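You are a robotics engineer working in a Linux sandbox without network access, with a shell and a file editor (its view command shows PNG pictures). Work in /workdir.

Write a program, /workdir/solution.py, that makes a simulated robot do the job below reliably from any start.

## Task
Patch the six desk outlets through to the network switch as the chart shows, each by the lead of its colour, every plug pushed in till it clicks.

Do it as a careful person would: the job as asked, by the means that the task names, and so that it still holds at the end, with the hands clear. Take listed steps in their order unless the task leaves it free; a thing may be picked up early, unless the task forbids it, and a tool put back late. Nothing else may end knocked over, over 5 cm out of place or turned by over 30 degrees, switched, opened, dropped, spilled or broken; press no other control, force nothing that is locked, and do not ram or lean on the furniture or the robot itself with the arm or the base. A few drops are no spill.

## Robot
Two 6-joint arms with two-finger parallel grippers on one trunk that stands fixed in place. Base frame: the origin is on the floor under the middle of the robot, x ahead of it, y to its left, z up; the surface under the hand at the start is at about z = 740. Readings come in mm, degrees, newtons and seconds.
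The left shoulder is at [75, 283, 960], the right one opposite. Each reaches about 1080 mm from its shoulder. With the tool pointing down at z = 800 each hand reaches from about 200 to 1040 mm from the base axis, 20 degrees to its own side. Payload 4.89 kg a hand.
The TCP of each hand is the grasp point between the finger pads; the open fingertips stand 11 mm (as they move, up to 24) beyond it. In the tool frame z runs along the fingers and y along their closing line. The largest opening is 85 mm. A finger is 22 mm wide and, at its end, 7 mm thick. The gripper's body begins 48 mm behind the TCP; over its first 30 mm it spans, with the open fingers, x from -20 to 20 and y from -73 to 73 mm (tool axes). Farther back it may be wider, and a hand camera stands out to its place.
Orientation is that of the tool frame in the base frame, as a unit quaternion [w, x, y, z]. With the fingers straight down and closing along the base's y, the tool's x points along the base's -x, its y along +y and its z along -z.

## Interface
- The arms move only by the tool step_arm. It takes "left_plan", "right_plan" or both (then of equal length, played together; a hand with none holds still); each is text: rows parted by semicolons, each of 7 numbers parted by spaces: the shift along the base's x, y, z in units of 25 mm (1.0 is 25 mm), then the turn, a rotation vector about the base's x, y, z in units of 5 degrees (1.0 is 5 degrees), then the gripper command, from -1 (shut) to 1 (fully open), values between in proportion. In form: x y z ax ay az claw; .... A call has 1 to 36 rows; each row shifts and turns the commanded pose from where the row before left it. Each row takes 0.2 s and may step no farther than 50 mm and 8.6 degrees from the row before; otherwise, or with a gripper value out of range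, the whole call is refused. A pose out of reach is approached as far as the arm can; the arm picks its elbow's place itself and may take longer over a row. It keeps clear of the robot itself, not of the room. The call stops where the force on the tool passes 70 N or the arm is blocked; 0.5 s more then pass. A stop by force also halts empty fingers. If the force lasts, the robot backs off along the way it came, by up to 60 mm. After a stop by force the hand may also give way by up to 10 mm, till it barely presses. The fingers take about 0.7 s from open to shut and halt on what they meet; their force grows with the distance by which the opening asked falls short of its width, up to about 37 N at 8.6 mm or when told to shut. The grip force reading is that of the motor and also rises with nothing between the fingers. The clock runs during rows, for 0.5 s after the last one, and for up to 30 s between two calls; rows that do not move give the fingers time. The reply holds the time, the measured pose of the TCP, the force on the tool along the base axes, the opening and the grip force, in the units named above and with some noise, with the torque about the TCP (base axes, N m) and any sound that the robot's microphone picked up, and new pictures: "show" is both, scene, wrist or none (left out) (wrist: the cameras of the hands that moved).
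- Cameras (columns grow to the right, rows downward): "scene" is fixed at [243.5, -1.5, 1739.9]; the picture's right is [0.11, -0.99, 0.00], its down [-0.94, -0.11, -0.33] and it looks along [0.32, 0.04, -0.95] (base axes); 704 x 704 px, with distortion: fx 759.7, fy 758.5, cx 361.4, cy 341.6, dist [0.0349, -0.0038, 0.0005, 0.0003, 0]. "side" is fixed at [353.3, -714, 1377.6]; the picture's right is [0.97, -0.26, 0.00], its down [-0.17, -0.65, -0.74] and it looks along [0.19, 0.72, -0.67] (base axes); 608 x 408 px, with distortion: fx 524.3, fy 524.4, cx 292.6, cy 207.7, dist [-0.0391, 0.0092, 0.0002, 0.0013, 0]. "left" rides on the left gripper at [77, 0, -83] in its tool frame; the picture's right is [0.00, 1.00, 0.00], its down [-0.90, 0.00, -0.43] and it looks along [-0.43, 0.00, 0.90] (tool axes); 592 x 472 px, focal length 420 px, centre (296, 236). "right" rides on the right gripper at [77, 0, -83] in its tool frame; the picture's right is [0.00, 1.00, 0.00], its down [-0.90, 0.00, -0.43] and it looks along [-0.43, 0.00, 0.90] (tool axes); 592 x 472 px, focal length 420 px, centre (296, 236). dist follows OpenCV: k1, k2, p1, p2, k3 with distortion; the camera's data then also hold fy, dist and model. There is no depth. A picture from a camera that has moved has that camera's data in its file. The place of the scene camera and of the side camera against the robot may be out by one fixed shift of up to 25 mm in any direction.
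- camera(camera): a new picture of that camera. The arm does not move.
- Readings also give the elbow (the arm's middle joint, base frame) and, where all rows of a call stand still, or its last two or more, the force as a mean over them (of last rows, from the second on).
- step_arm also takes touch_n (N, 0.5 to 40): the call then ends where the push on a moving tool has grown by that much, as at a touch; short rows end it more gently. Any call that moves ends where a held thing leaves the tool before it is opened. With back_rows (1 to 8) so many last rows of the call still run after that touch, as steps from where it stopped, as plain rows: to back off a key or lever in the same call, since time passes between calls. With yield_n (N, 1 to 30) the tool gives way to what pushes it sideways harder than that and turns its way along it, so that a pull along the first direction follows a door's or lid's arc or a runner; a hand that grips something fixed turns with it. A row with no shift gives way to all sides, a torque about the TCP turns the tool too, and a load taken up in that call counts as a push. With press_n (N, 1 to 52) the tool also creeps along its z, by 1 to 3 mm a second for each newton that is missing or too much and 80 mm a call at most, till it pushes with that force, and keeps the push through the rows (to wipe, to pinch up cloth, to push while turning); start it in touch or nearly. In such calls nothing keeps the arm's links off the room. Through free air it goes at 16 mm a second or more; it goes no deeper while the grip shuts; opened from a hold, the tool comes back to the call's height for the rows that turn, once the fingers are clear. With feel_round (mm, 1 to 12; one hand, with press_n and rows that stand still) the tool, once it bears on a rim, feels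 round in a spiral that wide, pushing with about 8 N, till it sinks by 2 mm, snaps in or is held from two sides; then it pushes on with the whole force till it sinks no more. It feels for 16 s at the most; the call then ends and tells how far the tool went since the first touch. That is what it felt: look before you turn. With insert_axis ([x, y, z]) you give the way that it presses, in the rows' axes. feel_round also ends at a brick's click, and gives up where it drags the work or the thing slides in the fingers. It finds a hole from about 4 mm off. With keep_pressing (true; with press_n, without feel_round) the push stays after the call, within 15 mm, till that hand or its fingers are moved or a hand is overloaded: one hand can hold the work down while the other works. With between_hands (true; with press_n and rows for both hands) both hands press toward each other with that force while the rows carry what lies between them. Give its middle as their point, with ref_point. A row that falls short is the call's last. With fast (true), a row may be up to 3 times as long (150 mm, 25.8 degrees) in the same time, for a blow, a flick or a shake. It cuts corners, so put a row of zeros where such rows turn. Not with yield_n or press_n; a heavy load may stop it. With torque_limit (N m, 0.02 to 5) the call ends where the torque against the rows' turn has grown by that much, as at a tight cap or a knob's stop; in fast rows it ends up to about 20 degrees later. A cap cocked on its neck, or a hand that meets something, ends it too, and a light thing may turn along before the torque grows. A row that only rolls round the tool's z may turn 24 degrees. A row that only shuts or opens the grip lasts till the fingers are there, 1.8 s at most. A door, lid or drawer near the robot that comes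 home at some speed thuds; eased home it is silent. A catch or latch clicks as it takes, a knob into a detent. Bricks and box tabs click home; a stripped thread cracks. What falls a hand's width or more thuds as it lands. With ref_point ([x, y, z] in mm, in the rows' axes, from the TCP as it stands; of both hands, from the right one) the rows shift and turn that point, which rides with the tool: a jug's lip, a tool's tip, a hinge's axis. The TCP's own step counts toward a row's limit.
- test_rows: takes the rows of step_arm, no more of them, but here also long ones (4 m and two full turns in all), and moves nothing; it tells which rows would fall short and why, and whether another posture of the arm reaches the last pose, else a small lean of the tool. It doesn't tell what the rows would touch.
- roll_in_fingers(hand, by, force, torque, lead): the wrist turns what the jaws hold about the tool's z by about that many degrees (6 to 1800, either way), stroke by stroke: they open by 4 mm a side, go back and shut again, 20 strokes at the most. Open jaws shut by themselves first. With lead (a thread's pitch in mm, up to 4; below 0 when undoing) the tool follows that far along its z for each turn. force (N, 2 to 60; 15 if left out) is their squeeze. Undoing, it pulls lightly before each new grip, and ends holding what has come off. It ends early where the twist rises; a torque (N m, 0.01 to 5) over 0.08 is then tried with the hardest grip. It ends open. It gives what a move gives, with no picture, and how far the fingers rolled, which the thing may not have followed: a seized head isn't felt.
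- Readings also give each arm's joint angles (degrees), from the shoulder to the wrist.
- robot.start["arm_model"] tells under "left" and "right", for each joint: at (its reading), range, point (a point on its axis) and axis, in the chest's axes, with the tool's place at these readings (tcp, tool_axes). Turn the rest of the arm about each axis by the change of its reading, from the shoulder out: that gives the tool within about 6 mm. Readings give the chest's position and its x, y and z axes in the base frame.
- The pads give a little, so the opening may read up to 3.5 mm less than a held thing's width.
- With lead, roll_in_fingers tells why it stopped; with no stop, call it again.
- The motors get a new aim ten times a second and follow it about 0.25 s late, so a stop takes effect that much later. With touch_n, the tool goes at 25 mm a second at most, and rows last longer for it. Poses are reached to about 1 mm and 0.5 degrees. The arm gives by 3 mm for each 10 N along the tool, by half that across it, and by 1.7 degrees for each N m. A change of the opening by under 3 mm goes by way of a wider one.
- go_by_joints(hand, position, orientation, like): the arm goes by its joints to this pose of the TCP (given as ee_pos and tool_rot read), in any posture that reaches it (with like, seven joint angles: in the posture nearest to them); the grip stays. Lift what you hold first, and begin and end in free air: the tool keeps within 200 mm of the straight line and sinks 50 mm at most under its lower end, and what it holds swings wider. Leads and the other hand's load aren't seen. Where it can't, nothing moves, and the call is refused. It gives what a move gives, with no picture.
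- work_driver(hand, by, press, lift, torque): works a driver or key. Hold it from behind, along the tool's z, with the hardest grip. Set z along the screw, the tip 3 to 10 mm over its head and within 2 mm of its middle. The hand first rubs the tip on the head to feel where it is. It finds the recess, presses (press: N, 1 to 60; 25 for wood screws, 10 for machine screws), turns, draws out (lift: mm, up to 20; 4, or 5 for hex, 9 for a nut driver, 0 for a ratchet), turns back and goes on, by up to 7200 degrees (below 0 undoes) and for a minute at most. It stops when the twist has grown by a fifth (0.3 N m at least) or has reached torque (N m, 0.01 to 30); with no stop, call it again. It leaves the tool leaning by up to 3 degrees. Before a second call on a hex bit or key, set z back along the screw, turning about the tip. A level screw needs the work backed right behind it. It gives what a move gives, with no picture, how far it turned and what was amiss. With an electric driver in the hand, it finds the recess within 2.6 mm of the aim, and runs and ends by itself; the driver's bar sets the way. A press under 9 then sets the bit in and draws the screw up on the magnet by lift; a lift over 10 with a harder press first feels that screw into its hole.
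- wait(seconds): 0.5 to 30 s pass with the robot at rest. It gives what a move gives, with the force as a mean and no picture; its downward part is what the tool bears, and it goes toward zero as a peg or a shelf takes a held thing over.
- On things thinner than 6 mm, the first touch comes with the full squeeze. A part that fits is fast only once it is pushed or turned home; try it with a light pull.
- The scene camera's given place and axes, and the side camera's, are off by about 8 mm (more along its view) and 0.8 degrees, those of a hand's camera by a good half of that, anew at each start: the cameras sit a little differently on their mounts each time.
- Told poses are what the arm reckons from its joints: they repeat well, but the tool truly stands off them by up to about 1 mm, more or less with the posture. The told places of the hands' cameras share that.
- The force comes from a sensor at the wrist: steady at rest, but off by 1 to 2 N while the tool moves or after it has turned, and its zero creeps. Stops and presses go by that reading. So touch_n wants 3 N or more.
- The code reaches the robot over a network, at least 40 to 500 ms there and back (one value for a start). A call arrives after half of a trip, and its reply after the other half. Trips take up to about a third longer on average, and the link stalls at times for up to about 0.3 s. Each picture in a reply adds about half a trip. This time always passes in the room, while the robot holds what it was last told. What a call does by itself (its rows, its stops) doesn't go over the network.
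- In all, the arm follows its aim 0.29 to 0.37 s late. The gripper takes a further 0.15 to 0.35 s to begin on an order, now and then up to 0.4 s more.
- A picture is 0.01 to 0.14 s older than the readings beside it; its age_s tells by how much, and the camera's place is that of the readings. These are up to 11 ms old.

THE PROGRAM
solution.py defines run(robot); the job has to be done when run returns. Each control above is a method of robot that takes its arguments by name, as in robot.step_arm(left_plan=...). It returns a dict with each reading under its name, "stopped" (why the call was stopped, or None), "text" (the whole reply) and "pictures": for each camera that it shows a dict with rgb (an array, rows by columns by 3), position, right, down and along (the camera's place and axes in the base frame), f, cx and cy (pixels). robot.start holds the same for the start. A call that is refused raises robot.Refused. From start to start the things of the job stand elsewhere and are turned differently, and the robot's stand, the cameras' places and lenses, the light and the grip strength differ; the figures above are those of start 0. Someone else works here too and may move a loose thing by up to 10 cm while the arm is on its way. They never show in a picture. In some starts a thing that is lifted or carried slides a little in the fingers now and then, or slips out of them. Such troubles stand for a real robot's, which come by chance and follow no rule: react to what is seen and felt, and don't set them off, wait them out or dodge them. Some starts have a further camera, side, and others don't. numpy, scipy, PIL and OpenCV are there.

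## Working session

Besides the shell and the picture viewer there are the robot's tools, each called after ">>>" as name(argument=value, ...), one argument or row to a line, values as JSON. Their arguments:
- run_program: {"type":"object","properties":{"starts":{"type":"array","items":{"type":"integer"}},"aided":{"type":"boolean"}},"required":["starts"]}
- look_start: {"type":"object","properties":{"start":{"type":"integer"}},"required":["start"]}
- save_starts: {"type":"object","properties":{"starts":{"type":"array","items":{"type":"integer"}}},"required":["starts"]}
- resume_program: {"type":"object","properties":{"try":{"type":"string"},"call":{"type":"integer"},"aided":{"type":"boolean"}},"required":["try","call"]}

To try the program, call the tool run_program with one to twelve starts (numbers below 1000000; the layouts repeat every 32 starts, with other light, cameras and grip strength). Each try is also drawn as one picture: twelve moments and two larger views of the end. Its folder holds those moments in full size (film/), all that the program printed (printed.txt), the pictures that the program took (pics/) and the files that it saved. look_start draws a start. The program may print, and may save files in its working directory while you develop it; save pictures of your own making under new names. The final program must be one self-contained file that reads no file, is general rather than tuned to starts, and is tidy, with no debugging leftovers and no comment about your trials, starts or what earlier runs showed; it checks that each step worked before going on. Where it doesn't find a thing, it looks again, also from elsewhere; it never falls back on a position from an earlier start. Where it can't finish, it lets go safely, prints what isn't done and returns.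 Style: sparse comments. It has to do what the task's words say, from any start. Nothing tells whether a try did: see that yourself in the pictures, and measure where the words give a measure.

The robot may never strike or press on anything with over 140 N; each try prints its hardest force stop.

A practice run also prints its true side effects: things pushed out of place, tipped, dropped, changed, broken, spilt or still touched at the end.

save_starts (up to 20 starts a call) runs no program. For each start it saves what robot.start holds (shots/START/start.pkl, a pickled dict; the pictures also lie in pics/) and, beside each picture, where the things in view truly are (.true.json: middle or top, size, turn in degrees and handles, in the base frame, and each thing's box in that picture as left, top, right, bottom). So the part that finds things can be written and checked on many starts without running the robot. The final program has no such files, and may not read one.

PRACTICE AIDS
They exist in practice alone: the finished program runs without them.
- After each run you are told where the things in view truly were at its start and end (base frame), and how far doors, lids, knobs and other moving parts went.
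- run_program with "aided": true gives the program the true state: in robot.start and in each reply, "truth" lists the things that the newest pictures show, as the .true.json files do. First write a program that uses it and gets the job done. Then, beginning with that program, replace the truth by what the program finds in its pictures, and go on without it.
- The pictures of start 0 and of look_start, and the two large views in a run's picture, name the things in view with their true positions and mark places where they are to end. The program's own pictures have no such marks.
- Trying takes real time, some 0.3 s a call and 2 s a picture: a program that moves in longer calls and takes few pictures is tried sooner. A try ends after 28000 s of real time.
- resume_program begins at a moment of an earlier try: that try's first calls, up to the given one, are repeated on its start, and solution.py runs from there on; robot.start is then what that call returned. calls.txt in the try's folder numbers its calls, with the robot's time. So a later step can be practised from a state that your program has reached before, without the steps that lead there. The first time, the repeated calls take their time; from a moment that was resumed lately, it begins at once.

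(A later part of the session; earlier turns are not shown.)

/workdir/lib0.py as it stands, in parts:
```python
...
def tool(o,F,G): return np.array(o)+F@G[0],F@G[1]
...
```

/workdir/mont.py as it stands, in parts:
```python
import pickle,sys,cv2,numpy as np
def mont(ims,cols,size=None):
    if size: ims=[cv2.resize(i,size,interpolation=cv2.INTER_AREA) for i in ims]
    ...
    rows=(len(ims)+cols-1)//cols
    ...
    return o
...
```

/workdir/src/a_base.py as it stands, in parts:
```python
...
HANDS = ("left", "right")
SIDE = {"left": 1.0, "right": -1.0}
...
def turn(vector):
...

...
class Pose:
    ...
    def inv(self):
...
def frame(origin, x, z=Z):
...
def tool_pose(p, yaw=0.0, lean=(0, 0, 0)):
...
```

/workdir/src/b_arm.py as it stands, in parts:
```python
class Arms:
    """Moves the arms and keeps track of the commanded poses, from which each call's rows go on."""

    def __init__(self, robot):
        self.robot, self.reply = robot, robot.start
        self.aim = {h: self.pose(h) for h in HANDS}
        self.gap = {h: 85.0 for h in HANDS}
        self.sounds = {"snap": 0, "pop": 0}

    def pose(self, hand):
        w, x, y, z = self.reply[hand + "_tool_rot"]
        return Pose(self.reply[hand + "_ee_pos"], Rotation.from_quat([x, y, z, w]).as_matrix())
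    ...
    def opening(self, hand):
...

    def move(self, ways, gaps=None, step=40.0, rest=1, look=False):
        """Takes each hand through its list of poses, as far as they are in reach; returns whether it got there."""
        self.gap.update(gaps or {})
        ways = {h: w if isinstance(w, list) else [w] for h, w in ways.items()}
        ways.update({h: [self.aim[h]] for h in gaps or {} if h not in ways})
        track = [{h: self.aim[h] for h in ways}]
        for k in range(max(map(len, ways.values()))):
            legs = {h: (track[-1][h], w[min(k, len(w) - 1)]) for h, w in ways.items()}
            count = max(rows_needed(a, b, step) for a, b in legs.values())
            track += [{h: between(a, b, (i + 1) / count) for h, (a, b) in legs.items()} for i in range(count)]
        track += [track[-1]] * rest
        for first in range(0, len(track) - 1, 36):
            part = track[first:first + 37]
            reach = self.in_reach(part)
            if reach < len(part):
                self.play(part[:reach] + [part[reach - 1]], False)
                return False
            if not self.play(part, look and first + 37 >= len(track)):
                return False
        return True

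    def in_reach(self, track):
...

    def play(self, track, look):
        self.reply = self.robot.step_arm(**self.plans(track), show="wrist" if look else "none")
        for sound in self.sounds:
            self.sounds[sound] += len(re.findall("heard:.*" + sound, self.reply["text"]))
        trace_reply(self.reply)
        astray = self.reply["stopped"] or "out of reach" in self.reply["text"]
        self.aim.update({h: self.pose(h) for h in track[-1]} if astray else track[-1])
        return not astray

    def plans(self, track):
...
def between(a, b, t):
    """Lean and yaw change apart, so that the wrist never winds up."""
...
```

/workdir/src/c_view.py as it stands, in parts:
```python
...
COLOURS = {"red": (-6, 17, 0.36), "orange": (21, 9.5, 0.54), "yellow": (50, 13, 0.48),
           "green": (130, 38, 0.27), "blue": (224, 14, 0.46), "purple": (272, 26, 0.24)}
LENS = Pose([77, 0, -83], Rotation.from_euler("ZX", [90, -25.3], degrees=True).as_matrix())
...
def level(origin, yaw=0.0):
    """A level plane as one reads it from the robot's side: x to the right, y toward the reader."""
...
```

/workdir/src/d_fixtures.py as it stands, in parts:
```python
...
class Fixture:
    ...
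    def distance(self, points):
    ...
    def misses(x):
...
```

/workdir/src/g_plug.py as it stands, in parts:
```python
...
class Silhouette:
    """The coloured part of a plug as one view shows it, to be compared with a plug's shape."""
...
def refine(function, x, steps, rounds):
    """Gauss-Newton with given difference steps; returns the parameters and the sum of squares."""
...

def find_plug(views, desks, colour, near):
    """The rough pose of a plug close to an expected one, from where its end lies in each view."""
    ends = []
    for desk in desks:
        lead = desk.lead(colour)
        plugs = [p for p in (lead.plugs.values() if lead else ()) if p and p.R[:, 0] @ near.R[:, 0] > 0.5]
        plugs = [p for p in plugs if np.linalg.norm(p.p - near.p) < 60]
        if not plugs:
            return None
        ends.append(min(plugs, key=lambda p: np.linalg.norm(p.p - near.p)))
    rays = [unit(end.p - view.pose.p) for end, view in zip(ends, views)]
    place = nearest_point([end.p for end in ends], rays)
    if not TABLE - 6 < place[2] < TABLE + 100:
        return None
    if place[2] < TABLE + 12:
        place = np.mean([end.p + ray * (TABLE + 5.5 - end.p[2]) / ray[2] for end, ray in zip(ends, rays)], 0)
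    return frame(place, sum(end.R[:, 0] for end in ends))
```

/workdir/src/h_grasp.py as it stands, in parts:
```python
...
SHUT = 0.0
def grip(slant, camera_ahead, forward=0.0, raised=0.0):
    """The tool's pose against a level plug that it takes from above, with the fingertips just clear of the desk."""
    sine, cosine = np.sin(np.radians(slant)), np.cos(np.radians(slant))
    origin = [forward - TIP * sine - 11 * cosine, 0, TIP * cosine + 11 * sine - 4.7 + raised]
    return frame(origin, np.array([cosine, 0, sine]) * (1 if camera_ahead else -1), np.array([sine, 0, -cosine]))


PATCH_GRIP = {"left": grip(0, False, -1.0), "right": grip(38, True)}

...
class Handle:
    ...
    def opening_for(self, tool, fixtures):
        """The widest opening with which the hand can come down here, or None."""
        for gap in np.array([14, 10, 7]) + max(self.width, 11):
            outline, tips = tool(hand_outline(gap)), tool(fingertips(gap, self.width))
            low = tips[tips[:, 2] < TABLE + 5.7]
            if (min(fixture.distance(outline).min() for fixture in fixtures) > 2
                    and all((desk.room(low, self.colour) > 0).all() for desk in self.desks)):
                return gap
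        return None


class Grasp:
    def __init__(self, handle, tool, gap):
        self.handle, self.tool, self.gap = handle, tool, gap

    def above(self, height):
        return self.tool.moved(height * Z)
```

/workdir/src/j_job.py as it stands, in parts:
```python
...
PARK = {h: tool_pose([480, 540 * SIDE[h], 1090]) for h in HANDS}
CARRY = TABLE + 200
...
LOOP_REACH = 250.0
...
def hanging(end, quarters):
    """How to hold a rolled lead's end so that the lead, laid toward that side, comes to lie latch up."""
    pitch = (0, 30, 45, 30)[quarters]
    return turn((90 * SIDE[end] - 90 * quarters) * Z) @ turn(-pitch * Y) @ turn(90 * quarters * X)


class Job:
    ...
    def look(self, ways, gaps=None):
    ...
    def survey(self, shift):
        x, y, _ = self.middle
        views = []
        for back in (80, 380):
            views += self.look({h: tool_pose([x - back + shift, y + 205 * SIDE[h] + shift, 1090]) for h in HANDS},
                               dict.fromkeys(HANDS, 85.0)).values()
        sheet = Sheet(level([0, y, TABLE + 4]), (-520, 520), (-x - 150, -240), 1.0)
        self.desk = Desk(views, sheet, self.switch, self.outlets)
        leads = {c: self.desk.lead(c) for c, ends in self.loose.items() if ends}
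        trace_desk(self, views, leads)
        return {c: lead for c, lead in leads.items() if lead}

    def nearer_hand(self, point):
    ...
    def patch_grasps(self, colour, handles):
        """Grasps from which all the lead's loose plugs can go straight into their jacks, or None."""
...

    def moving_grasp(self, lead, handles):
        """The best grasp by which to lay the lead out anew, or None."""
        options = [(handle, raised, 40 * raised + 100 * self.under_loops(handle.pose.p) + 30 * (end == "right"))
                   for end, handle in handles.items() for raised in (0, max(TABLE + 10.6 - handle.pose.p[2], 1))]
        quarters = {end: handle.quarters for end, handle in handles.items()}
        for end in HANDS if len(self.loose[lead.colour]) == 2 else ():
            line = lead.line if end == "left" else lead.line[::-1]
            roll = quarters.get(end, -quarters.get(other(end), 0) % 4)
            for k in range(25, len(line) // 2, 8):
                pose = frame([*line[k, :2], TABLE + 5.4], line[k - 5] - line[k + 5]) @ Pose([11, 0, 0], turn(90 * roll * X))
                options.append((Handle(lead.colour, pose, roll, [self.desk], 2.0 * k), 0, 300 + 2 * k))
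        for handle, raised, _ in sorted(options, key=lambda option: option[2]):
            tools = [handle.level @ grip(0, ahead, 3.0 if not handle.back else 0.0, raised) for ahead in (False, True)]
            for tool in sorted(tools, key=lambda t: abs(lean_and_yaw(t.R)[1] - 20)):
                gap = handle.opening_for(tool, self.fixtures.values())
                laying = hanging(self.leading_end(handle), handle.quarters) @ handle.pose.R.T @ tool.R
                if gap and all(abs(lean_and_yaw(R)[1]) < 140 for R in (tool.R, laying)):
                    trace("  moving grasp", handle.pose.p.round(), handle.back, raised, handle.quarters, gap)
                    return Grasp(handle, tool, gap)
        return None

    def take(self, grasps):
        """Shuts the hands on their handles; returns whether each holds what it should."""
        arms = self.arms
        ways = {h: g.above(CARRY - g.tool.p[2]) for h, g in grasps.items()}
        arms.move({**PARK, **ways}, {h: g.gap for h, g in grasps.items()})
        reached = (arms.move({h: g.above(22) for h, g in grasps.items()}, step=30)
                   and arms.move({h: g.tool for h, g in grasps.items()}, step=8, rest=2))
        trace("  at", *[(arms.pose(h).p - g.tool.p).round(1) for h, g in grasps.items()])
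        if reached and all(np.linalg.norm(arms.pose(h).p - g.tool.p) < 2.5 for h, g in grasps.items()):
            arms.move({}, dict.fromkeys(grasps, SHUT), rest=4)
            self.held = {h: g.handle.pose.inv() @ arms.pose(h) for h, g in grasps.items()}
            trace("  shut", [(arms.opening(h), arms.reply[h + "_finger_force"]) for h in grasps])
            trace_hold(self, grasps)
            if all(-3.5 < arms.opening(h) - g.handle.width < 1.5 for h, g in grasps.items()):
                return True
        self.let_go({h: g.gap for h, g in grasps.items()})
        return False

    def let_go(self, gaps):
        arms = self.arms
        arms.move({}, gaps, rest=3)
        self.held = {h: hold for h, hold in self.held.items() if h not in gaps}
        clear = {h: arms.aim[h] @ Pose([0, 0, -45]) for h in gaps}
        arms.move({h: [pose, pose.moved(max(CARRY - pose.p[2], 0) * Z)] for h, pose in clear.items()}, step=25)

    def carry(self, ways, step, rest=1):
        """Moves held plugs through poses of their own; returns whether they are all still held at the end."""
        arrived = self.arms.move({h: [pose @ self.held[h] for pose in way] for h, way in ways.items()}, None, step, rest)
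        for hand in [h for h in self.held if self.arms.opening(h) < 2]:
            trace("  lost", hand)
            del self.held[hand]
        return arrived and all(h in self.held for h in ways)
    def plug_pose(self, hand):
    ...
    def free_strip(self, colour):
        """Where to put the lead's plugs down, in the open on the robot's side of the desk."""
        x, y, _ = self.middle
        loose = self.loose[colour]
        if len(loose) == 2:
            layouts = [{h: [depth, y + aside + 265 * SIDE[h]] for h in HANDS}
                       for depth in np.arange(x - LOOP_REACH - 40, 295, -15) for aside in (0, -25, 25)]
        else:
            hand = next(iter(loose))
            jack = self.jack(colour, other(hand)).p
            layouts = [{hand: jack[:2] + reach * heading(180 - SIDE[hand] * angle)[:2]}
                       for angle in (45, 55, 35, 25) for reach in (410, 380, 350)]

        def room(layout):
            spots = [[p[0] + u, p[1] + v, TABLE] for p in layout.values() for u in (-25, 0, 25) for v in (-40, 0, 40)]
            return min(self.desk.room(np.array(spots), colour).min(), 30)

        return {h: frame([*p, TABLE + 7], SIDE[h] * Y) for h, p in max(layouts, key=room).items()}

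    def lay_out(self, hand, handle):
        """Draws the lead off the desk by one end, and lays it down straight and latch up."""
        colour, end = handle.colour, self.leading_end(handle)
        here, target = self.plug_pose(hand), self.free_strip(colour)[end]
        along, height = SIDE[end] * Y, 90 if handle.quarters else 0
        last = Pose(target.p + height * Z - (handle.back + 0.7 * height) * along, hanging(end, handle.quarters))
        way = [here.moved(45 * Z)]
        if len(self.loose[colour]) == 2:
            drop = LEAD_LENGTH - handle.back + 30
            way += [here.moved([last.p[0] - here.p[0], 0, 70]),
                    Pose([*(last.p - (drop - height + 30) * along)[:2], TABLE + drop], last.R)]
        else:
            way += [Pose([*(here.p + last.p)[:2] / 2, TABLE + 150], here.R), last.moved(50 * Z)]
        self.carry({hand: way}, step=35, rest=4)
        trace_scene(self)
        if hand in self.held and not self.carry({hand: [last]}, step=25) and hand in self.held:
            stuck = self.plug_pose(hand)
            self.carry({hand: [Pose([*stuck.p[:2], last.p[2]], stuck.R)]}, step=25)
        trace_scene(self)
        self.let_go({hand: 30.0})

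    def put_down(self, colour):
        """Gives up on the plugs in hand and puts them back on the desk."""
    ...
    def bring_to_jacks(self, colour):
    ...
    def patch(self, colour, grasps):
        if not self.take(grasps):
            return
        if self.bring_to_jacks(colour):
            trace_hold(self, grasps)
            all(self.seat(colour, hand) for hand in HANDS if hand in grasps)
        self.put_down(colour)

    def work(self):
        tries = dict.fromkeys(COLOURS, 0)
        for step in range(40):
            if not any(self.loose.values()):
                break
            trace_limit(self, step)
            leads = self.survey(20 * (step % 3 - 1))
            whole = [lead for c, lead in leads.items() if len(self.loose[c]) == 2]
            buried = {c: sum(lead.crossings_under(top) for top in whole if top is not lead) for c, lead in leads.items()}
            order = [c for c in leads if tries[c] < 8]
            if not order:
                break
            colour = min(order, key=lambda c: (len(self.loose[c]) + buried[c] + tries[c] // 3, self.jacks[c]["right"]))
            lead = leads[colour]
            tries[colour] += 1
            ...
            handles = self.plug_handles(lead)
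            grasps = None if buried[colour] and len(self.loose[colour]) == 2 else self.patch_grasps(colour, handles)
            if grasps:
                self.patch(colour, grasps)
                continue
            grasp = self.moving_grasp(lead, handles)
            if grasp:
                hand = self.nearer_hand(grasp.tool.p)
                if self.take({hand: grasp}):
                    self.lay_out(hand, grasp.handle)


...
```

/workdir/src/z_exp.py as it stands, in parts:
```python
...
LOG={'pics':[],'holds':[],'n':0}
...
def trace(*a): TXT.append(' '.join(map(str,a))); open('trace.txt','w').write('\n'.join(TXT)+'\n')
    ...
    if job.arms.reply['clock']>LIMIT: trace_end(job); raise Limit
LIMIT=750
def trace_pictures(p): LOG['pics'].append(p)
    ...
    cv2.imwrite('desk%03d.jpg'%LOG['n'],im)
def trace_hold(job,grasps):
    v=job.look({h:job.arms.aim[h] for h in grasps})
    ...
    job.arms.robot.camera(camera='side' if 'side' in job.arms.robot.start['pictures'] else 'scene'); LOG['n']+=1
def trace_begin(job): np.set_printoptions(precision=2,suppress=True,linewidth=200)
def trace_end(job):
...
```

```bash
cd /workdir && python3 - <<'E'
def sub(f,*pairs):
    s=open(f).read()
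    for a,b in pairs:
        assert a in s,(f,a)
        s=s.replace(a,b)
    open(f,'w').write(s)
sub('src/c_view.py',('"blue": (224, 14, 0.46)','"blue": (227, 13, 0.41)'))
sub('src/b_arm.py',
('def move(self, ways, gaps=None, step=40.0, rest=1, look=False):','def move(self, ways, gaps=None, step=40.0, rest=1, look=False, **options):'),
('''                self.play(part[:reach] + [part[reach - 1]], False)
''','''                self.play(part[:reach] + [part[reach - 1]], **options)
'''),
('''            if not self.play(part, look and first + 37 >= len(track)):
                return False
        return True
''','''            if not self.play(part, show="wrist" if look and first + 37 >= len(track) else "none", **options):
                return False
        for hand in ways:
            if rest and np.linalg.norm(track[-1][hand].p - track[0][hand].p) > 15:
                self.aim[hand] = between(self.aim[hand], self.pose(hand), 0.7)
        return True
'''),
('''    def play(self, track, look):
        self.reply = self.robot.step_arm(**self.plans(track), show="wrist" if look else "none")
''','''    def play(self, track, **options):
        self.reply = self.robot.step_arm(**self.plans(track), **options)
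'''),
('''    """Moves the arms and keeps track of the commanded poses, from which each call's rows go on."""''',
'''    """Moves the arms and keeps track of the commanded poses, from which each call's rows go on.

    After a free move the record is drawn toward the measured pose, so that small losses don't add up."""'''))
sub('src/h_grasp.py',
("TIP * cosine + 11 * sine - 4.7 + raised]","TIP * cosine + 11 * abs(sine) - 4.6 + raised]"),
('"right": grip(38, True)}','"right": grip(36, True, 0.5)}'),
('''            if (min(fixture.distance(outline).min() for fixture in fixtures) > 2
''','''            if (min(fixture.distance(outline).min() for fixture in fixtures) > 2 and outline[-8:, 2].min() > TABLE + 25
'''),
('''class Grasp:
    def __init__(self, handle, tool, gap):
        self.handle, self.tool, self.gap = handle, tool, gap

    def above(self, height):
        return self.tool.moved(height * Z)
''','''class Grasp:
    def __init__(self, handle, tool, gap):
        self.handle, self.tool, self.gap = handle, tool, gap

    def above(self, height):
        return self.tool.moved(height * Z)

    def hold(self, tool):
        """The tool's pose in the plug's frame once the fingers have shut there, which centres the plug between them."""
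        found = self.handle.level.inv() @ tool
        flat = np.array([1.0, 0.0, 1.0])
        return Pose(R=turn(-90 * self.handle.quarters * X)) @ frame(found.p * flat, found.R[:, 0] * flat, found.R[:, 2] * flat)
'''))
sub('src/g_plug.py',
('''def find_plug(''','''def slide_in_hand(view, colour, plug):
    """How a held plug sits against where it is thought to be, and the misfit in mm2."""
    silhouette = Silhouette(view, colour, plug)

    def misfit(x):
        return np.append(silhouette.misfit(plug @ Pose(x[:3], turn(x[3] * Y)), x[4]), x * [0.5, 2, 0.7, 0.15, 2])

    steps = np.array([0.2, 0.2, 0.3, 1.5, 0.2])
    x, cost = min((refine(misfit, np.array([along, 0, 0, 0, 0.0]), steps, 10) for along in (-5, 0, 5)), key=lambda fit: fit[1])
    trace("  in hand", x.round(1), round(cost))
    return Pose([x[0], 0, x[2]], turn(x[3] * Y)), cost


def find_plug('''))
s=open('src/j_job.py').read()
a=s.index("    def take(self"); b=s.index("    def let_go")
s=s[:a]+'''    def take(self, grasps):
        """Shuts the hands on their handles; returns whether each holds what it should."""
        arms = self.arms
        ways = {h: [g.above(CARRY - g.tool.p[2]), g.above(22)] for h, g in grasps.items()}
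        if arms.move({**PARK, **ways}, {h: g.gap for h, g in grasps.items()}, rest=2):
            for hand, grasp in grasps.items():
                if not arms.move({hand: [grasp.above(4), grasp.tool]}, step=4, touch_n=6):
                    arms.move({hand: arms.aim[hand].moved(0.7 * Z)})
        trace("  at", *[(arms.pose(h).p - g.tool.p).round(1) for h, g in grasps.items()])
        if all(np.linalg.norm(arms.pose(h).p - g.tool.p) < 2.8 for h, g in grasps.items()):
            arms.move({}, dict.fromkeys(grasps, SHUT), rest=4)
            trace("  shut", [(arms.opening(h), arms.reply[h + "_finger_force"]) for h in grasps])
            if all(-3.5 < arms.opening(h) - g.handle.width < 1.5 for h, g in grasps.items()):
                self.held = {h: g.hold(arms.pose(h)) for h, g in grasps.items()}
                return True
        self.let_go({h: g.gap for h, g in grasps.items()})
        return False

    def check_holds(self, colour):
        """Looks at the plugs in the fingers; allows for a small slide, and refuses a large one."""
        for hand, view in self.look({h: self.arms.aim[h] for h in self.held}).items():
            trace_hold(self, hand, colour)
            slide, misfit = slide_in_hand(view, colour, self.plug_pose(hand))
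            moved = np.linalg.norm(slide([8, 0, 0]) - [8, 0, 0])
            if misfit > 140 or moved > 7:
                return False
            if moved > 3:
                self.held[hand] = slide.inv() @ self.held[hand]
        return True

'''+s[b:]
open('src/j_job.py','w').write(s)
sub('src/j_job.py',
('''        if self.bring_to_jacks(colour):
            trace_hold(self, grasps)
''','''        if self.bring_to_jacks(colour) and self.check_holds(colour):
'''),
("(0, 30, 45, 30)","(0, 30, 85, 30)"),
("90 if handle.quarters else 0","60 if handle.quarters else 0"),
("for back in (80, 380):\n            views += self.look({h: tool_pose([x - back + shift, y + 205 * SIDE[h] + shift, 1090]) for h in HANDS},",
 "for depth in np.linspace(x - 105, 360, 2 + (x > 790)):\n            views += self.look({h: tool_pose([depth + shift / 2, y + 205 * SIDE[h] + shift, 1100]) for h in HANDS},"),
("np.arange(x - LOOP_REACH - 40, 295, -15)","np.arange(x - LOOP_REACH - 20, 315, -15)"),
("tools = [handle.level @ grip(0, ahead, 3.0 if not handle.back else 0.0, raised) for ahead in (False, True)]",
 "slant = -40 if handle.quarters == 2 else 0\n            tools = [handle.level @ grip(slant, ahead, 0.0 if handle.back else 3.0, raised) for ahead in (False, True)]"),
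("    def moving_grasp(self, lead, handles):\n        \"\"\"The best grasp by which to lay the lead out anew, or None.\"\"\"","    def moving_grasps(self, lead, handles):\n        \"\"\"The grasps by which the lead can be laid out anew, the best first.\"\"\""),
('''                    trace("  moving grasp", handle.pose.p.round(), handle.back, raised, handle.quarters, gap)
                    return Grasp(handle, tool, gap)
        return None
''','''                    yield Grasp(handle, tool, gap)
                    break
'''),
('''        if not self.take(grasps):
            return
''','''        if not self.take(grasps):
            return False
'''),
('''        self.put_down(colour)

    def work''','''        self.put_down(colour)
        return True

    def work'''),
('''        tries = dict.fromkeys(COLOURS, 0)
''','''        tries, misses = dict.fromkeys(COLOURS, 0), dict.fromkeys(COLOURS, 0)
'''),
('''            grasps = None if buried[colour] and len(self.loose[colour]) == 2 else self.patch_grasps(colour, handles)
            if grasps:
                self.patch(colour, grasps)
                continue
            grasp = self.moving_grasp(lead, handles)
            if grasp:
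                hand = self.nearer_hand(grasp.tool.p)
                if self.take({hand: grasp}):
                    self.lay_out(hand, grasp.handle)
''','''            free = not (buried[colour] and len(self.loose[colour]) == 2) and misses[colour] < 2
            grasps = free and self.patch_grasps(colour, handles)
            if grasps:
                taken = self.patch(colour, grasps)
            else:
                options = list(itertools.islice(self.moving_grasps(lead, handles), 1 + misses[colour] // 2))
                taken = bool(options) and self.lay_out(options[-1])
            misses[colour] = 0 if taken else misses[colour] + 1
'''),
('''    def lay_out(self, hand, handle):
        """Draws the lead off the desk by one end, and lays it down straight and latch up."""
''','''    def lay_out(self, grasp):
        """Draws the lead off the desk by one end, and lays it down straight and latch up."""
        hand, handle = self.nearer_hand(grasp.tool.p), grasp.handle
        trace("  relay", hand, handle.pose.p.round(), "back", handle.back, "q", handle.quarters, "z %.1f" % grasp.tool.p[2], grasp.gap)
        if not self.take({hand: grasp}):
            return False
'''),
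('''        trace_scene(self)
        if hand in self.held''','''        if hand in self.held'''),
('''        trace_scene(self)
        self.let_go({hand: 30.0})
''','''        trace_scene(self, handle.quarters)
        self.let_go({hand: 30.0})
        return True
'''))
s=open('src/z_exp.py').read()
a=s.index("def trace_hold"); b=s.index("def trace_begin")
s=s[:a]+'''def trace_hold(job,h,c):
    LOG['holds'].append((len(LOG['pics'])-1,{h:(c,job.plug_pose(h).p,job.plug_pose(h).R,job.held[h].p,job.held[h].R)}))
def trace_scene(job,q):
    if q: job.arms.robot.camera(camera='scene'); LOG['n']+=1
'''+s[b:]
s=s.replace("LIMIT=750","LIMIT=900")
open('src/z_exp.py','w').write(s)
E
cat > tl.sh <<'E'
#!/bin/sh
# brief trace: tl.sh RUN [extra exclusion regex]
grep -v "^---" runs/$1/trace.txt | grep -vE "^gauge|^  (${2:-fit})" | sed "s/\['left', 'right'\]//" | cut -c1-150
E
chmod +x tl.sh; ./build.sh
```

```text
1214 solution.py
```

>>> run_program(
  starts=[0,15,19,1],
)

```text
start 0: the program ran to its end; ended at 567 s after 343 calls; force stops 0; side effects: none; picture: runs/014_start0/film.png
truly, at the start (base frame, mm): patch lead middle [685.0, -78.0, 743.0]; patch plug middle [693.0, 187.0, 745.0], turned 178.0 degrees; patch plug middle [677.0, -343.0, 745.0], turned -2.0 degrees; patch lead middle [447.0, -78.0, 743.0]; patch plug middle [458.0, 187.0, 745.0], turned 178.0 degrees; patch plug middle [439.0, -342.0, 745.0], turned -2.0 degrees; patch lead middle [671.0, 7.0, 743.0]; patch plug middle [681.0, 272.0, 745.0], turned 178.0 degrees; patch plug middle [662.0, -258.0, 745.0], turned -2.0 degrees; patch lead middle [565.0, 20.0, 744.0]; patch plug middle [596.0, 278.0, 745.0], turned 179.0 degrees; patch plug middle [450.0, -207.0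, 750.0], turned -47.0 degrees; patch lead middle [608.0, -57.0, 743.0]; patch plug middle [621.0, 208.0, 745.0], turned 176.0 degrees; patch plug middle [588.0, -321.0, 745.0], turned -4.0 degrees; patch lead middle [527.0, -34.0, 743.0]
truly, at the end (base frame, mm): patch lead middle [634.0, 42.0, 784.0]; patch plug middle [733.0, -97.0, 787.0], turned -90.0 degrees; patch plug middle [696.0, 165.0, 787.0], turned 87.0 degrees; patch lead middle [653.0, 49.0, 795.0]; patch plug middle [696.0, 216.0, 787.0], turned 90.0 degrees; patch plug middle [733.0, -132.0, 787.0], turned -91.0 degrees; patch lead middle [630.0, -34.0, 785.0]; patch plug middle [696.0, 85.0, 787.0], turned 95.0 degrees; patch plug middle [733.0, -168.0, 787.0], turned -90.0 degrees; patch lead middle [652.0, -30.0, 801.0]; patch plug middle [696.0, 139.0, 787.0], turned 86.0 degrees; patch plug middle [733.0, -203.0, 787.0], turned -89.0 degrees; patch lead middle [635.0, -95.0, 788.0]; patch plug middle [734.0, -238.0, 788.0], turned -91.0 degrees; patch plug middle [697.0, 34.0, 787.0], turned 90.0 degrees; patch lead middle [664.0, -76.0, 810.0]
END t=567 {'snap': 12, 'pop': 0} {}

start 15: the program ran to its end; ended at 925 s after 494 calls; force stops 0; side effects: none; picture: runs/014_start15/film.png
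truly, at the start (base frame, mm): patch lead middle [670.0, 29.0, 746.0]; patch plug middle [692.0, 294.0, 747.0], turned 53.0 degrees; patch plug middle [651.0, -236.0, 747.0], turned -97.0 degrees; patch lead middle [402.0, 4.0, 743.0]; patch plug middle [447.0, 266.0, 745.0], turned 170.0 degrees; patch plug middle [358.0, -257.0, 745.0], turned -10.0 degrees; patch lead middle [667.0, 75.0, 745.0]; patch plug middle [645.0, 337.0, 745.0], turned -173.0 degrees; patch plug middle [666.0, -189.0, 745.0], turned -3.0 degrees; patch lead middle [673.0, 131.0, 745.0]; patch plug middle [658.0, 394.0, 745.0], turned -177.0 degrees; patch plug middle [699.0, -132.0, 745.0], turned 8.0 degrees; patch lead middle [603.0, 87.0, 743.0]; patch plug middle [580.0, 352.0, 745.0], turned -175.0 degrees; patch plug middle [625.0, -176.0, 745.0], turned 5.0 degrees; patch lead middle [479.0, 100.0, 743.0]
truly, at the end (base frame, mm): patch lead middle [438.0, 85.0, 746.0]; patch plug middle [429.0, 350.0, 745.0], turned 2.0 degrees; patch plug middle [446.0, -175.0, 747.0], turned 180.0 degrees; patch lead middle [656.0, 151.0, 787.0]; patch plug middle [696.0, 316.0, 787.0], turned 90.0 degrees; patch plug middle [734.0, -32.0, 787.0], turned -90.0 degrees; patch lead middle [632.0, 59.0, 790.0]; patch plug middle [733.0, -67.0, 787.0], turned -90.0 degrees; patch plug middle [696.0, 186.0, 787.0], turned 90.0 degrees; patch lead middle [646.0, 67.0, 803.0]; patch plug middle [733.0, -102.0, 787.0], turned -91.0 degrees; patch plug middle [696.0, 238.0, 787.0], turned 90.0 degrees; patch lead middle [640.0, -17.0, 768.0]; patch plug middle [696.0, 135.0, 786.0], turned 88.0 degrees; patch plug middle [734.0, -137.0, 787.0], turned -90.0 degrees; patch lead middle [654.0,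 19.0, 786.0]
END t=924 {'snap': 10, 'pop': 0} {'red': {'left', 'right'}}

start 19: the program ran to its end; ended at 946 s after 467 calls; force stops 0; side effects: none; picture: runs/014_start19/film.png
truly, at the start (base frame, mm): patch lead middle [594.0, -40.0, 743.0]; patch plug middle [618.0, 225.0, 745.0], turned 176.0 degrees; patch plug middle [561.0, -303.0, 745.0], turned -7.0 degrees; patch lead middle [545.0, 94.0, 743.0]; patch plug middle [544.0, 359.0, 745.0], turned -180.0 degrees; patch plug middle [547.0, -171.0, 745.0], turned 0.0 degrees; patch lead middle [685.0, -28.0, 743.0]; patch plug middle [726.0, 234.0, 745.0], turned 172.0 degrees; patch plug middle [643.0, -290.0, 745.0], turned -10.0 degrees; patch lead middle [587.0, 32.0, 745.0]; patch plug middle [581.0, 296.0, 745.0], turned 0.0 degrees; patch plug middle [596.0, -233.0, 745.0], turned -180.0 degrees; patch lead middle [726.0, 87.0, 743.0]; patch plug middle [743.0, 352.0, 745.0], turned 176.0 degrees; patch plug middle [709.0, -177.0, 745.0], turned -4.0 degrees; patch lead middle [639.0, 86.0, 743.0]
truly, at the end (base frame, mm): patch lead middle [678.0, 90.0, 790.0]; patch plug middle [783.0, -47.0, 788.0], turned -88.0 degrees; patch plug middle [746.0, 214.0, 787.0], turned 90.0 degrees; patch lead middle [695.0, 93.0, 766.0]; patch plug middle [746.0, 266.0, 787.0], turned 90.0 degrees; patch plug middle [783.0, -82.0, 787.0], turned -90.0 degrees; patch lead middle [683.0, 5.0, 783.0]; patch plug middle [784.0, -118.0, 787.0], turned -90.0 degrees; patch plug middle [747.0, 135.0, 787.0], turned 93.0 degrees; patch lead middle [425.0, 5.0, 745.0]; patch plug middle [458.0, 240.0, 749.0], turned 145.0 degrees; patch plug middle [508.0, -236.0, 748.0], turned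 33.0 degrees; patch lead middle [684.0, -50.0, 792.0]; patch plug middle [746.0, 84.0, 787.0], turned 90.0 degrees; patch plug middle [784.0, -188.0, 787.0], turned -89.0 degrees; patch lead middle [714.0, -25.0, 812.0]
END t=945 {'snap': 10, 'pop': 0} {'blue': {'right', 'left'}}

start 1: the program ran to its end; ended at 853 s after 462 calls; force stops 0; side effects: none; picture: runs/014_start1/film.png
truly, at the start (base frame, mm): patch lead middle [735.0, -148.0, 743.0]; patch plug middle [740.0, 117.0, 745.0], turned 179.0 degrees; patch plug middle [731.0, -413.0, 745.0], turned -1.0 degrees; patch lead middle [594.0, -149.0, 746.0]; patch plug middle [616.0, 114.0, 746.0], turned -176.0 degrees; patch plug middle [552.0, -409.0, 745.0], turned -6.0 degrees; patch lead middle [656.0, -137.0, 744.0]; patch plug middle [647.0, 128.0, 745.0], turned -179.0 degrees; patch plug middle [673.0, -401.0, 745.0], turned 2.0 degrees; patch lead middle [625.0, -97.0, 744.0]; patch plug middle [603.0, 165.0, 745.0], turned -176.0 degrees; patch plug middle [615.0, -361.0, 745.0], turned -10.0 degrees; patch lead middle [678.0, -60.0, 745.0]; patch plug middle [705.0, 204.0, 745.0], turned 173.0 degrees; patch plug middle [657.0, -323.0, 747.0], turned 0.0 degrees; patch lead middle [613.0, -149.0, 743.0]
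truly, at the end (base frame, mm): patch lead middle [681.0, -10.0, 783.0]; patch plug middle [783.0, -147.0, 787.0], turned -90.0 degrees; patch plug middle [747.0, 114.0, 787.0], turned 88.0 degrees; patch lead middle [707.0, -7.0, 799.0]; patch plug middle [783.0, -182.0, 787.0], turned -89.0 degrees; patch plug middle [745.0, 166.0, 787.0], turned 90.0 degrees; patch lead middle [685.0, -87.0, 791.0]; patch plug middle [784.0, -217.0, 787.0], turned -90.0 degrees; patch plug middle [747.0, 36.0, 788.0], turned 90.0 degrees; patch lead middle [697.0, -89.0, 773.0]; patch plug middle [784.0, -253.0, 787.0], turned -90.0 degrees; patch plug middle [747.0, 89.0, 787.0], turned 87.0 degrees; patch lead middle [686.0, -146.0, 790.0]; patch plug middle [784.0, -288.0, 787.0], turned -90.0 degrees; patch plug middle [747.0, -16.0, 787.0], turned 90.0 degrees; patch lead middle [706.0, -130.0, 771.0]
END t=853 {'snap': 12, 'pop': 0} {}
```

```bash
cd /workdir; ./tl.sh 014_start0
```

```text
t=30 red  r0/546 o0/542 y0/546 g0/544 b0/538 p1/546
  relay right [ 677. -349.  745.] back 0.0 q 0 z 764.8 27.7
  at [0.1 0.1 0.3]
  shut [(13.7, 36.6)]
t=75 red  r0/546 o0/546 y0/546 g0/544 b0/538 p1/546
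  at [ 0.4  0.1 -0.1] [ 0.2 -0.   0. ]
  shut [(13.7, 37.1), (13.7, 36.7)]
  in hand [-0.9 -0.2 -0.2  0.2  0.2] 40
  in hand [-0.5  0.4  1.4 -2.2 -0. ] 30
  push left -7.6:4 -5.9:9 -5.2:14 -2.5:12 snap
  seated red left [-2.5  0.7  1.4] [-9.  2.  2.]
  push right -7.9:4 -7.9:9 -7.7:14
  push right -8.0:4 -8.1:9 -7.9:15
  push right -8.2:4 -8.1:9 -8.0:14
  push right -7.9:4 -7.9:8 -7.7:13
  push right -7.0:3 -6.2:6 -5.7:10 -4.5:13 -3.7:15 -0.4:14 snap
  seated red right [-0.4  2.2  1.9] [-17.  -2.   2.]
t=155 yellow  o0/544 y0/546 g0/548 b0/542 p1/546
  at [ 0.3  0.2 -0.8] [0.4 0.1 0. ]
  shut [(13.7, 37.2), (13.7, 36.8)]
  in hand [-1.4 -0.1  0.5  0.9  0.2] 41
  in hand [-0.6  0.3  1.2 -0.1  0.1] 50
  push left -7.6:5 -6.7:10 -5.4:13 -2.7:12 snap
  seated yellow left [-2.7  0.7  1. ] [-9.  1. -1.]
  push right -7.4:3 -6.7:5 -6.0:8 -4.7:12 -3.9:15 -0.4:14 snap
  seated yellow right [-0.4  1.1  1.8] [-18.  -3.   2.]
t=212 green  o0/550 g0/546 b0/542 p1/546
  at [-0.1  0.2  0.1] [-0.  -0.2 -0.6]
  shut [(13.7, 36.5), (13.7, 37.1)]
  in hand [-0.1 -0.4 -0.1 -3.3 -0. ] 22
  in hand [-1.   0.4  0.3 -5.9 -0.4] 41
  push left -7.1:5 -6.5:10 -5.3:13 -2.7:12 snap
  seated green left [-2.7  0.7  1.3] [-9.  2.  1.]
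  push right -7.2:2 -6.2:5 -5.7:9 -4.6:12 -3.9:15 -0.5:13 snap
  seated green right [-0.5  0.9  2. ] [-17.  -2.   5.]
t=272 orange  o0/548 b1/542 p1/546
  relay right [ 588. -328.  745.] back 0.0 q 0 z 764.8 27.7
  at [0.3 0.  0. ]
  shut [(13.7, 36.7)]
t=315 blue  o0/546 b0/546 p1/546
  at [-0.1  0.2 -0.3] [0.5 0.1 0.5]
  shut [(13.7, 37.0), (13.7, 36.8)]
  in hand [ 0.3 -0.3 -0.5 -3.4 -0.3] 29
  in hand [-0.7 -0.   0.4 -6.2 -0.5] 29
  push left -7.5:5 -7.0:10 -5.3:14 -2.6:12 snap
  seated blue left [-2.6  0.5  1.4] [-8.  0.  1.]
  push right -7.5:3 -6.7:6 -6.0:10 -5.0:12 -3.9:16 -0.8:14 snap
  seated blue right [-0.8  0.1  1.1] [-16.  -6.   2.]
t=373 orange  o0/544 p0/544
  at [-0.1  0.2 -0.2] [0.5 0.6 0.2]
  shut [(13.7, 36.6), (13.7, 37.1)]
  in hand [-1.  -0.4 -0.4 -0.3  0.2] 38
  in hand [-1.2  0.3  1.3  2.5  0.2] 34
  push left -7.3:6 -6.6:11
  push left -7.6:4 -6.6:9 -5.3:13 -4.5:16 -1.4:14 snap
  seated orange left [-1.4  0.7  2.1] [-11.   1.  -2.]
  push right -7.6:4 -7.5:7 -7.4:13
  push right -7.9:5 -7.9:8 -7.9:14
  push right -7.9:5 -7.8:9 -7.7:14
  push right -7.0:4 -6.3:7 -5.9:10 -4.8:12 -1.3:12 snap
  seated orange right [-1.3 -1.5  1. ] [-16.  -3.   6.]
t=451 purple  p0/546
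  patch grasp left 27.7 True
  relay right [ 489. -303.  745.] back 0.0 q 0 z 764.8 27.7
  at [-0.3  0.1  0.8]
  shut [(13.7, 36.5)]
t=495 purple  p0/546
  at [ 0.1 -0.  -0.1] [0.5 0.6 0.2]
  shut [(13.7, 37.4), (13.7, 37.3)]
  in hand [ 0.5 -0.2 -0.7 -5.3 -0.3] 27
  in hand [-1.   0.   0.4 -3.  -0.5] 30
  push left -7.0:5 -6.4:10 -5.3:14 -2.4:12 snap
  seated purple left [-2.4  0.2  1.6] [-8. -0. -2.]
  push right -7.7:4 -7.6:8 -7.4:12
  push right -7.8:4 -7.8:10 -7.7:14
  push right -7.9:4 -7.7:9 -7.6:13
  push right -7.1:3 -6.2:6 -5.4:10 -4.7:13 -3.8:16 -0.2:14 snap
  seated purple right [-0.2 -2.5  1. ] [-18.  -3.   6.]
END t=567 {'snap': 12, 'pop': 0} {}
```

```bash
cd /workdir && ./tl.sh 014_start19 "at|shut|in hand|push|seated" | tail -42; ./tl.sh 014_start15 "at|shut|in hand|push|seated|fit [gboyp]" | tail -32; python3 - <<'E'
import glob,cv2,numpy as np
from mont import mont
ims=[]
for r in ('014_start19','014_start15'):
    fs=[f for f in sorted(glob.glob(f'runs/{r}/pics/*scene.png'))][1:5]
    ims+=[cv2.resize(np.clip(cv2.imread(f)*1.4,0,255).astype(np.uint8)[300:,60:],None,fx=.6,fy=.6,interpolation=cv2.INTER_AREA) for f in fs]
cv2.imwrite('tmp/a.png',mont(ims,4))
E
```

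```text
  fit red [ 431.1 -256.7  751.3  -84.7    7.    -3.7] [16, 105, 75, 106]
t=399 blue  o0/544 b0/538 p0/546
  fit blue [495.8 285.4 747.1  88.7   0.2   0.4] [125, 27, 59, 15]
  fit blue [ 420.4 -215.5  748.4 -156.4   -0.5   -9.6] [106, 15, 49, 28]
  relay left [496. 285. 747.] back 0.0 q 3 z 766.2 25.0
t=445 blue  o0/544 b0/540 p0/544
  fit blue [351.6 228.  747.6 137.1   0.7 -12.5] [65, 27, 20, 19]
  fit blue [ 502.7 -240.2  746.4  -41.7    2.1    0.5] [123, 18, 62, 37]
  relay left [352. 228. 748.] back 0.0 q 3 z 766.6 25.0
t=493 orange  o0/544 b0/546 p0/546
  fit orange [743.6 358.3 744.6  86.5  -0.7  -1.6] [18, 107, 70, 110]
  fit orange [ 708.4 -183.2  744.7  -92.7    1.6    1.6] [15, 109, 74, 107]
t=578 purple  b0/544 p0/546
  fit purple [630.9 357.1 744.7  92.3   0.3  -1.5] [25, 77, 64, 82]
  fit purple [ 635.2 -185.   745.4  -94.2    2.2    1.8] [13, 97, 63, 94]
  patch grasp right 27.7 True
  relay left [631. 357. 745.] back 0.0 q 0 z 764.8 27.7
t=630 purple  b0/546 p0/544
  fit purple [365.4 295.8 744.8  84.5   1.    0.9] [16, 94, 60, 87]
  fit purple [ 349.6 -246.9  745.3  -90.1    2.7    0.1] [12, 94, 67, 97]
t=713 blue  b0/546
  fit blue [421.5 274.7 746.4  85.5  -0.5   1. ] [128, 15, 60, 25]
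  fit blue [ 517.3 -216.9  748.3  -16.7    2.1   -2.8] [81, 25, 32, 12]
  relay left [422. 275. 747.] back 0.0 q 1 z 766.2 25.0
t=761 blue  b0/532
  fit blue [541.5 254.9 747.8 138.    0.5  -9.6] [122, 41, 54, 18]
  fit blue [ 484.6 -239.2  746.9 -124.8   -0.     2. ] [89, 10, 32, 28]
  relay right [ 485. -239.  747.] back 0.0 q 1 z 766.2 25.0
  ! call 407 None ['heard: thud']
t=810 blue  b0/540
  fit blue [487.8 291.7 747.   70.6  -1.2   0.7] [105, 33, 37, 14]
  fit blue [ 360.  -210.8  747.5 -143.5   -0.4   -5.7] [97, 13, 39, 30]
  relay left [488. 292. 747.] back 0.0 q 3 z 766.2 25.0
t=856 blue  b0/542
  fit blue [463.8 254.1 747.3  39.8  -0.1  -2.8] [128, 15, 64, 40]
  fit blue [ 513.3 -242.2  747.1  -56.8   -0.7    0.5] [93, 33, 32, 10]
  relay left [464. 254. 747.] back 0.0 q 1 z 766.2 25.0
t=906 blue  b0/538
  fit blue [573.8 276.1 747.1  91.8  -0.   -0. ] [126, 28, 60, 15]
  fit blue [ 471.9 -211.5  747.9 -165.3   -1.9   -7.3] [104, 13, 47, 26]
  relay left [574. 276. 747.] back 0.0 q 3 z 766.2 25.0
END t=945 {'snap': 10, 'pop': 0} {'blue': {'right', 'left'}}
  fit red [ 382.9 -168.1  748.9  -19.1    6.9   16.4] [99, 39, 51, 37]
  relay left [279. 327. 747.] back 0.0 q 1 z 766.2 25.0
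  ! test 359 left hand would fall short: row 26, 27 (row 26: the arm would meet the robot's body; short by 7.0 mm and 0.0 degrees; no clear posture re
t=660 red  r0/542 b0/544
  ! test 368 left hand would fall short: row 10, 11, 12, 13 (row 10: the arm would meet the robot's body; short by 5.0 mm and 2.0 degrees; no clear po
  fit red [279.2 326.7 747.2  93.   -0.9   3.3] [111, 70, 75, 79]
  fit red [ 383.  -168.3  749.4  -19.9    5.3   15.7] [98, 36, 48, 30]
  relay left [279. 327. 747.] back 0.0 q 1 z 766.2 25.0
  ! test 373 left hand would fall short: row 26, 27 (row 26: the arm would meet the robot's body; short by 7.0 mm and 0.0 degrees; no clear posture re
t=687 red  r0/542 b0/544
  ! test 382 left hand would fall short: row 10, 11, 12, 13 (row 10: the arm would meet the robot's body; short by 13.0 mm and 5.0 degrees; no clear p
  fit red [278.8 326.7 745.9  94.2   2.6   1.1] [112, 65, 74, 75]
  fit red [ 382.8 -169.2  748.2  -22.8    0.4   -2.1] [92, 32, 47, 41]
  relay right [ 383. -169.  747.] back 0.0 q 1 z 766.2 25.0
  ! test 393 right hand would fall short: row 28, 29, 30 (row 28: the arm would meet the other arm; short by 12.0 mm and 0.0 degrees; no clear posture
  ! call 395 None []
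  ! test 398 right hand would fall short: row 2, 3, 4 (row 2: the arm would meet the other arm; short by 13.0 mm and 0.0 degrees; no clear posture rea
  ! call 401 None ['heard: thud']
t=732 red  r0/532 b1/546
  fit red [464.6 293.7 750.2  -8.9  15.8   3. ] [70, 57, 26, 56]
  fit red [288.1 -60.6 746.1 -79.7  -1.1  -2.9] [50, 57, 15, 57]
  relay left [465. 294. 750.] back 0.0 q 2 z 767.5 27.7
t=777 blue  r0/542 b0/546
t=838 red  r0/540
  fit red [377.9 320.9 747.4 108.3   1.3   1.5] [102, 37, 58, 45]
  fit red [ 387.5 -204.   749.3  -62.8   -1.1   18. ] [95, 63, 55, 33]
  relay left [378. 321. 747.] back 0.0 q 1 z 766.2 25.0
t=884 red  r0/532
  fit red [540.9 299.3 744.5 119.2   1.2   0.5] [125, 77, 78, 89]
  fit red [ 456.5 -196.1  746.8 -130.     2.2  -19.4] [107, 77, 70, 79]
  relay left [564. 265. 745.] back 50.0 q 0 z 764.8 25
END t=924 {'snap': 10, 'pop': 0} {'red': {'left', 'right'}}
```

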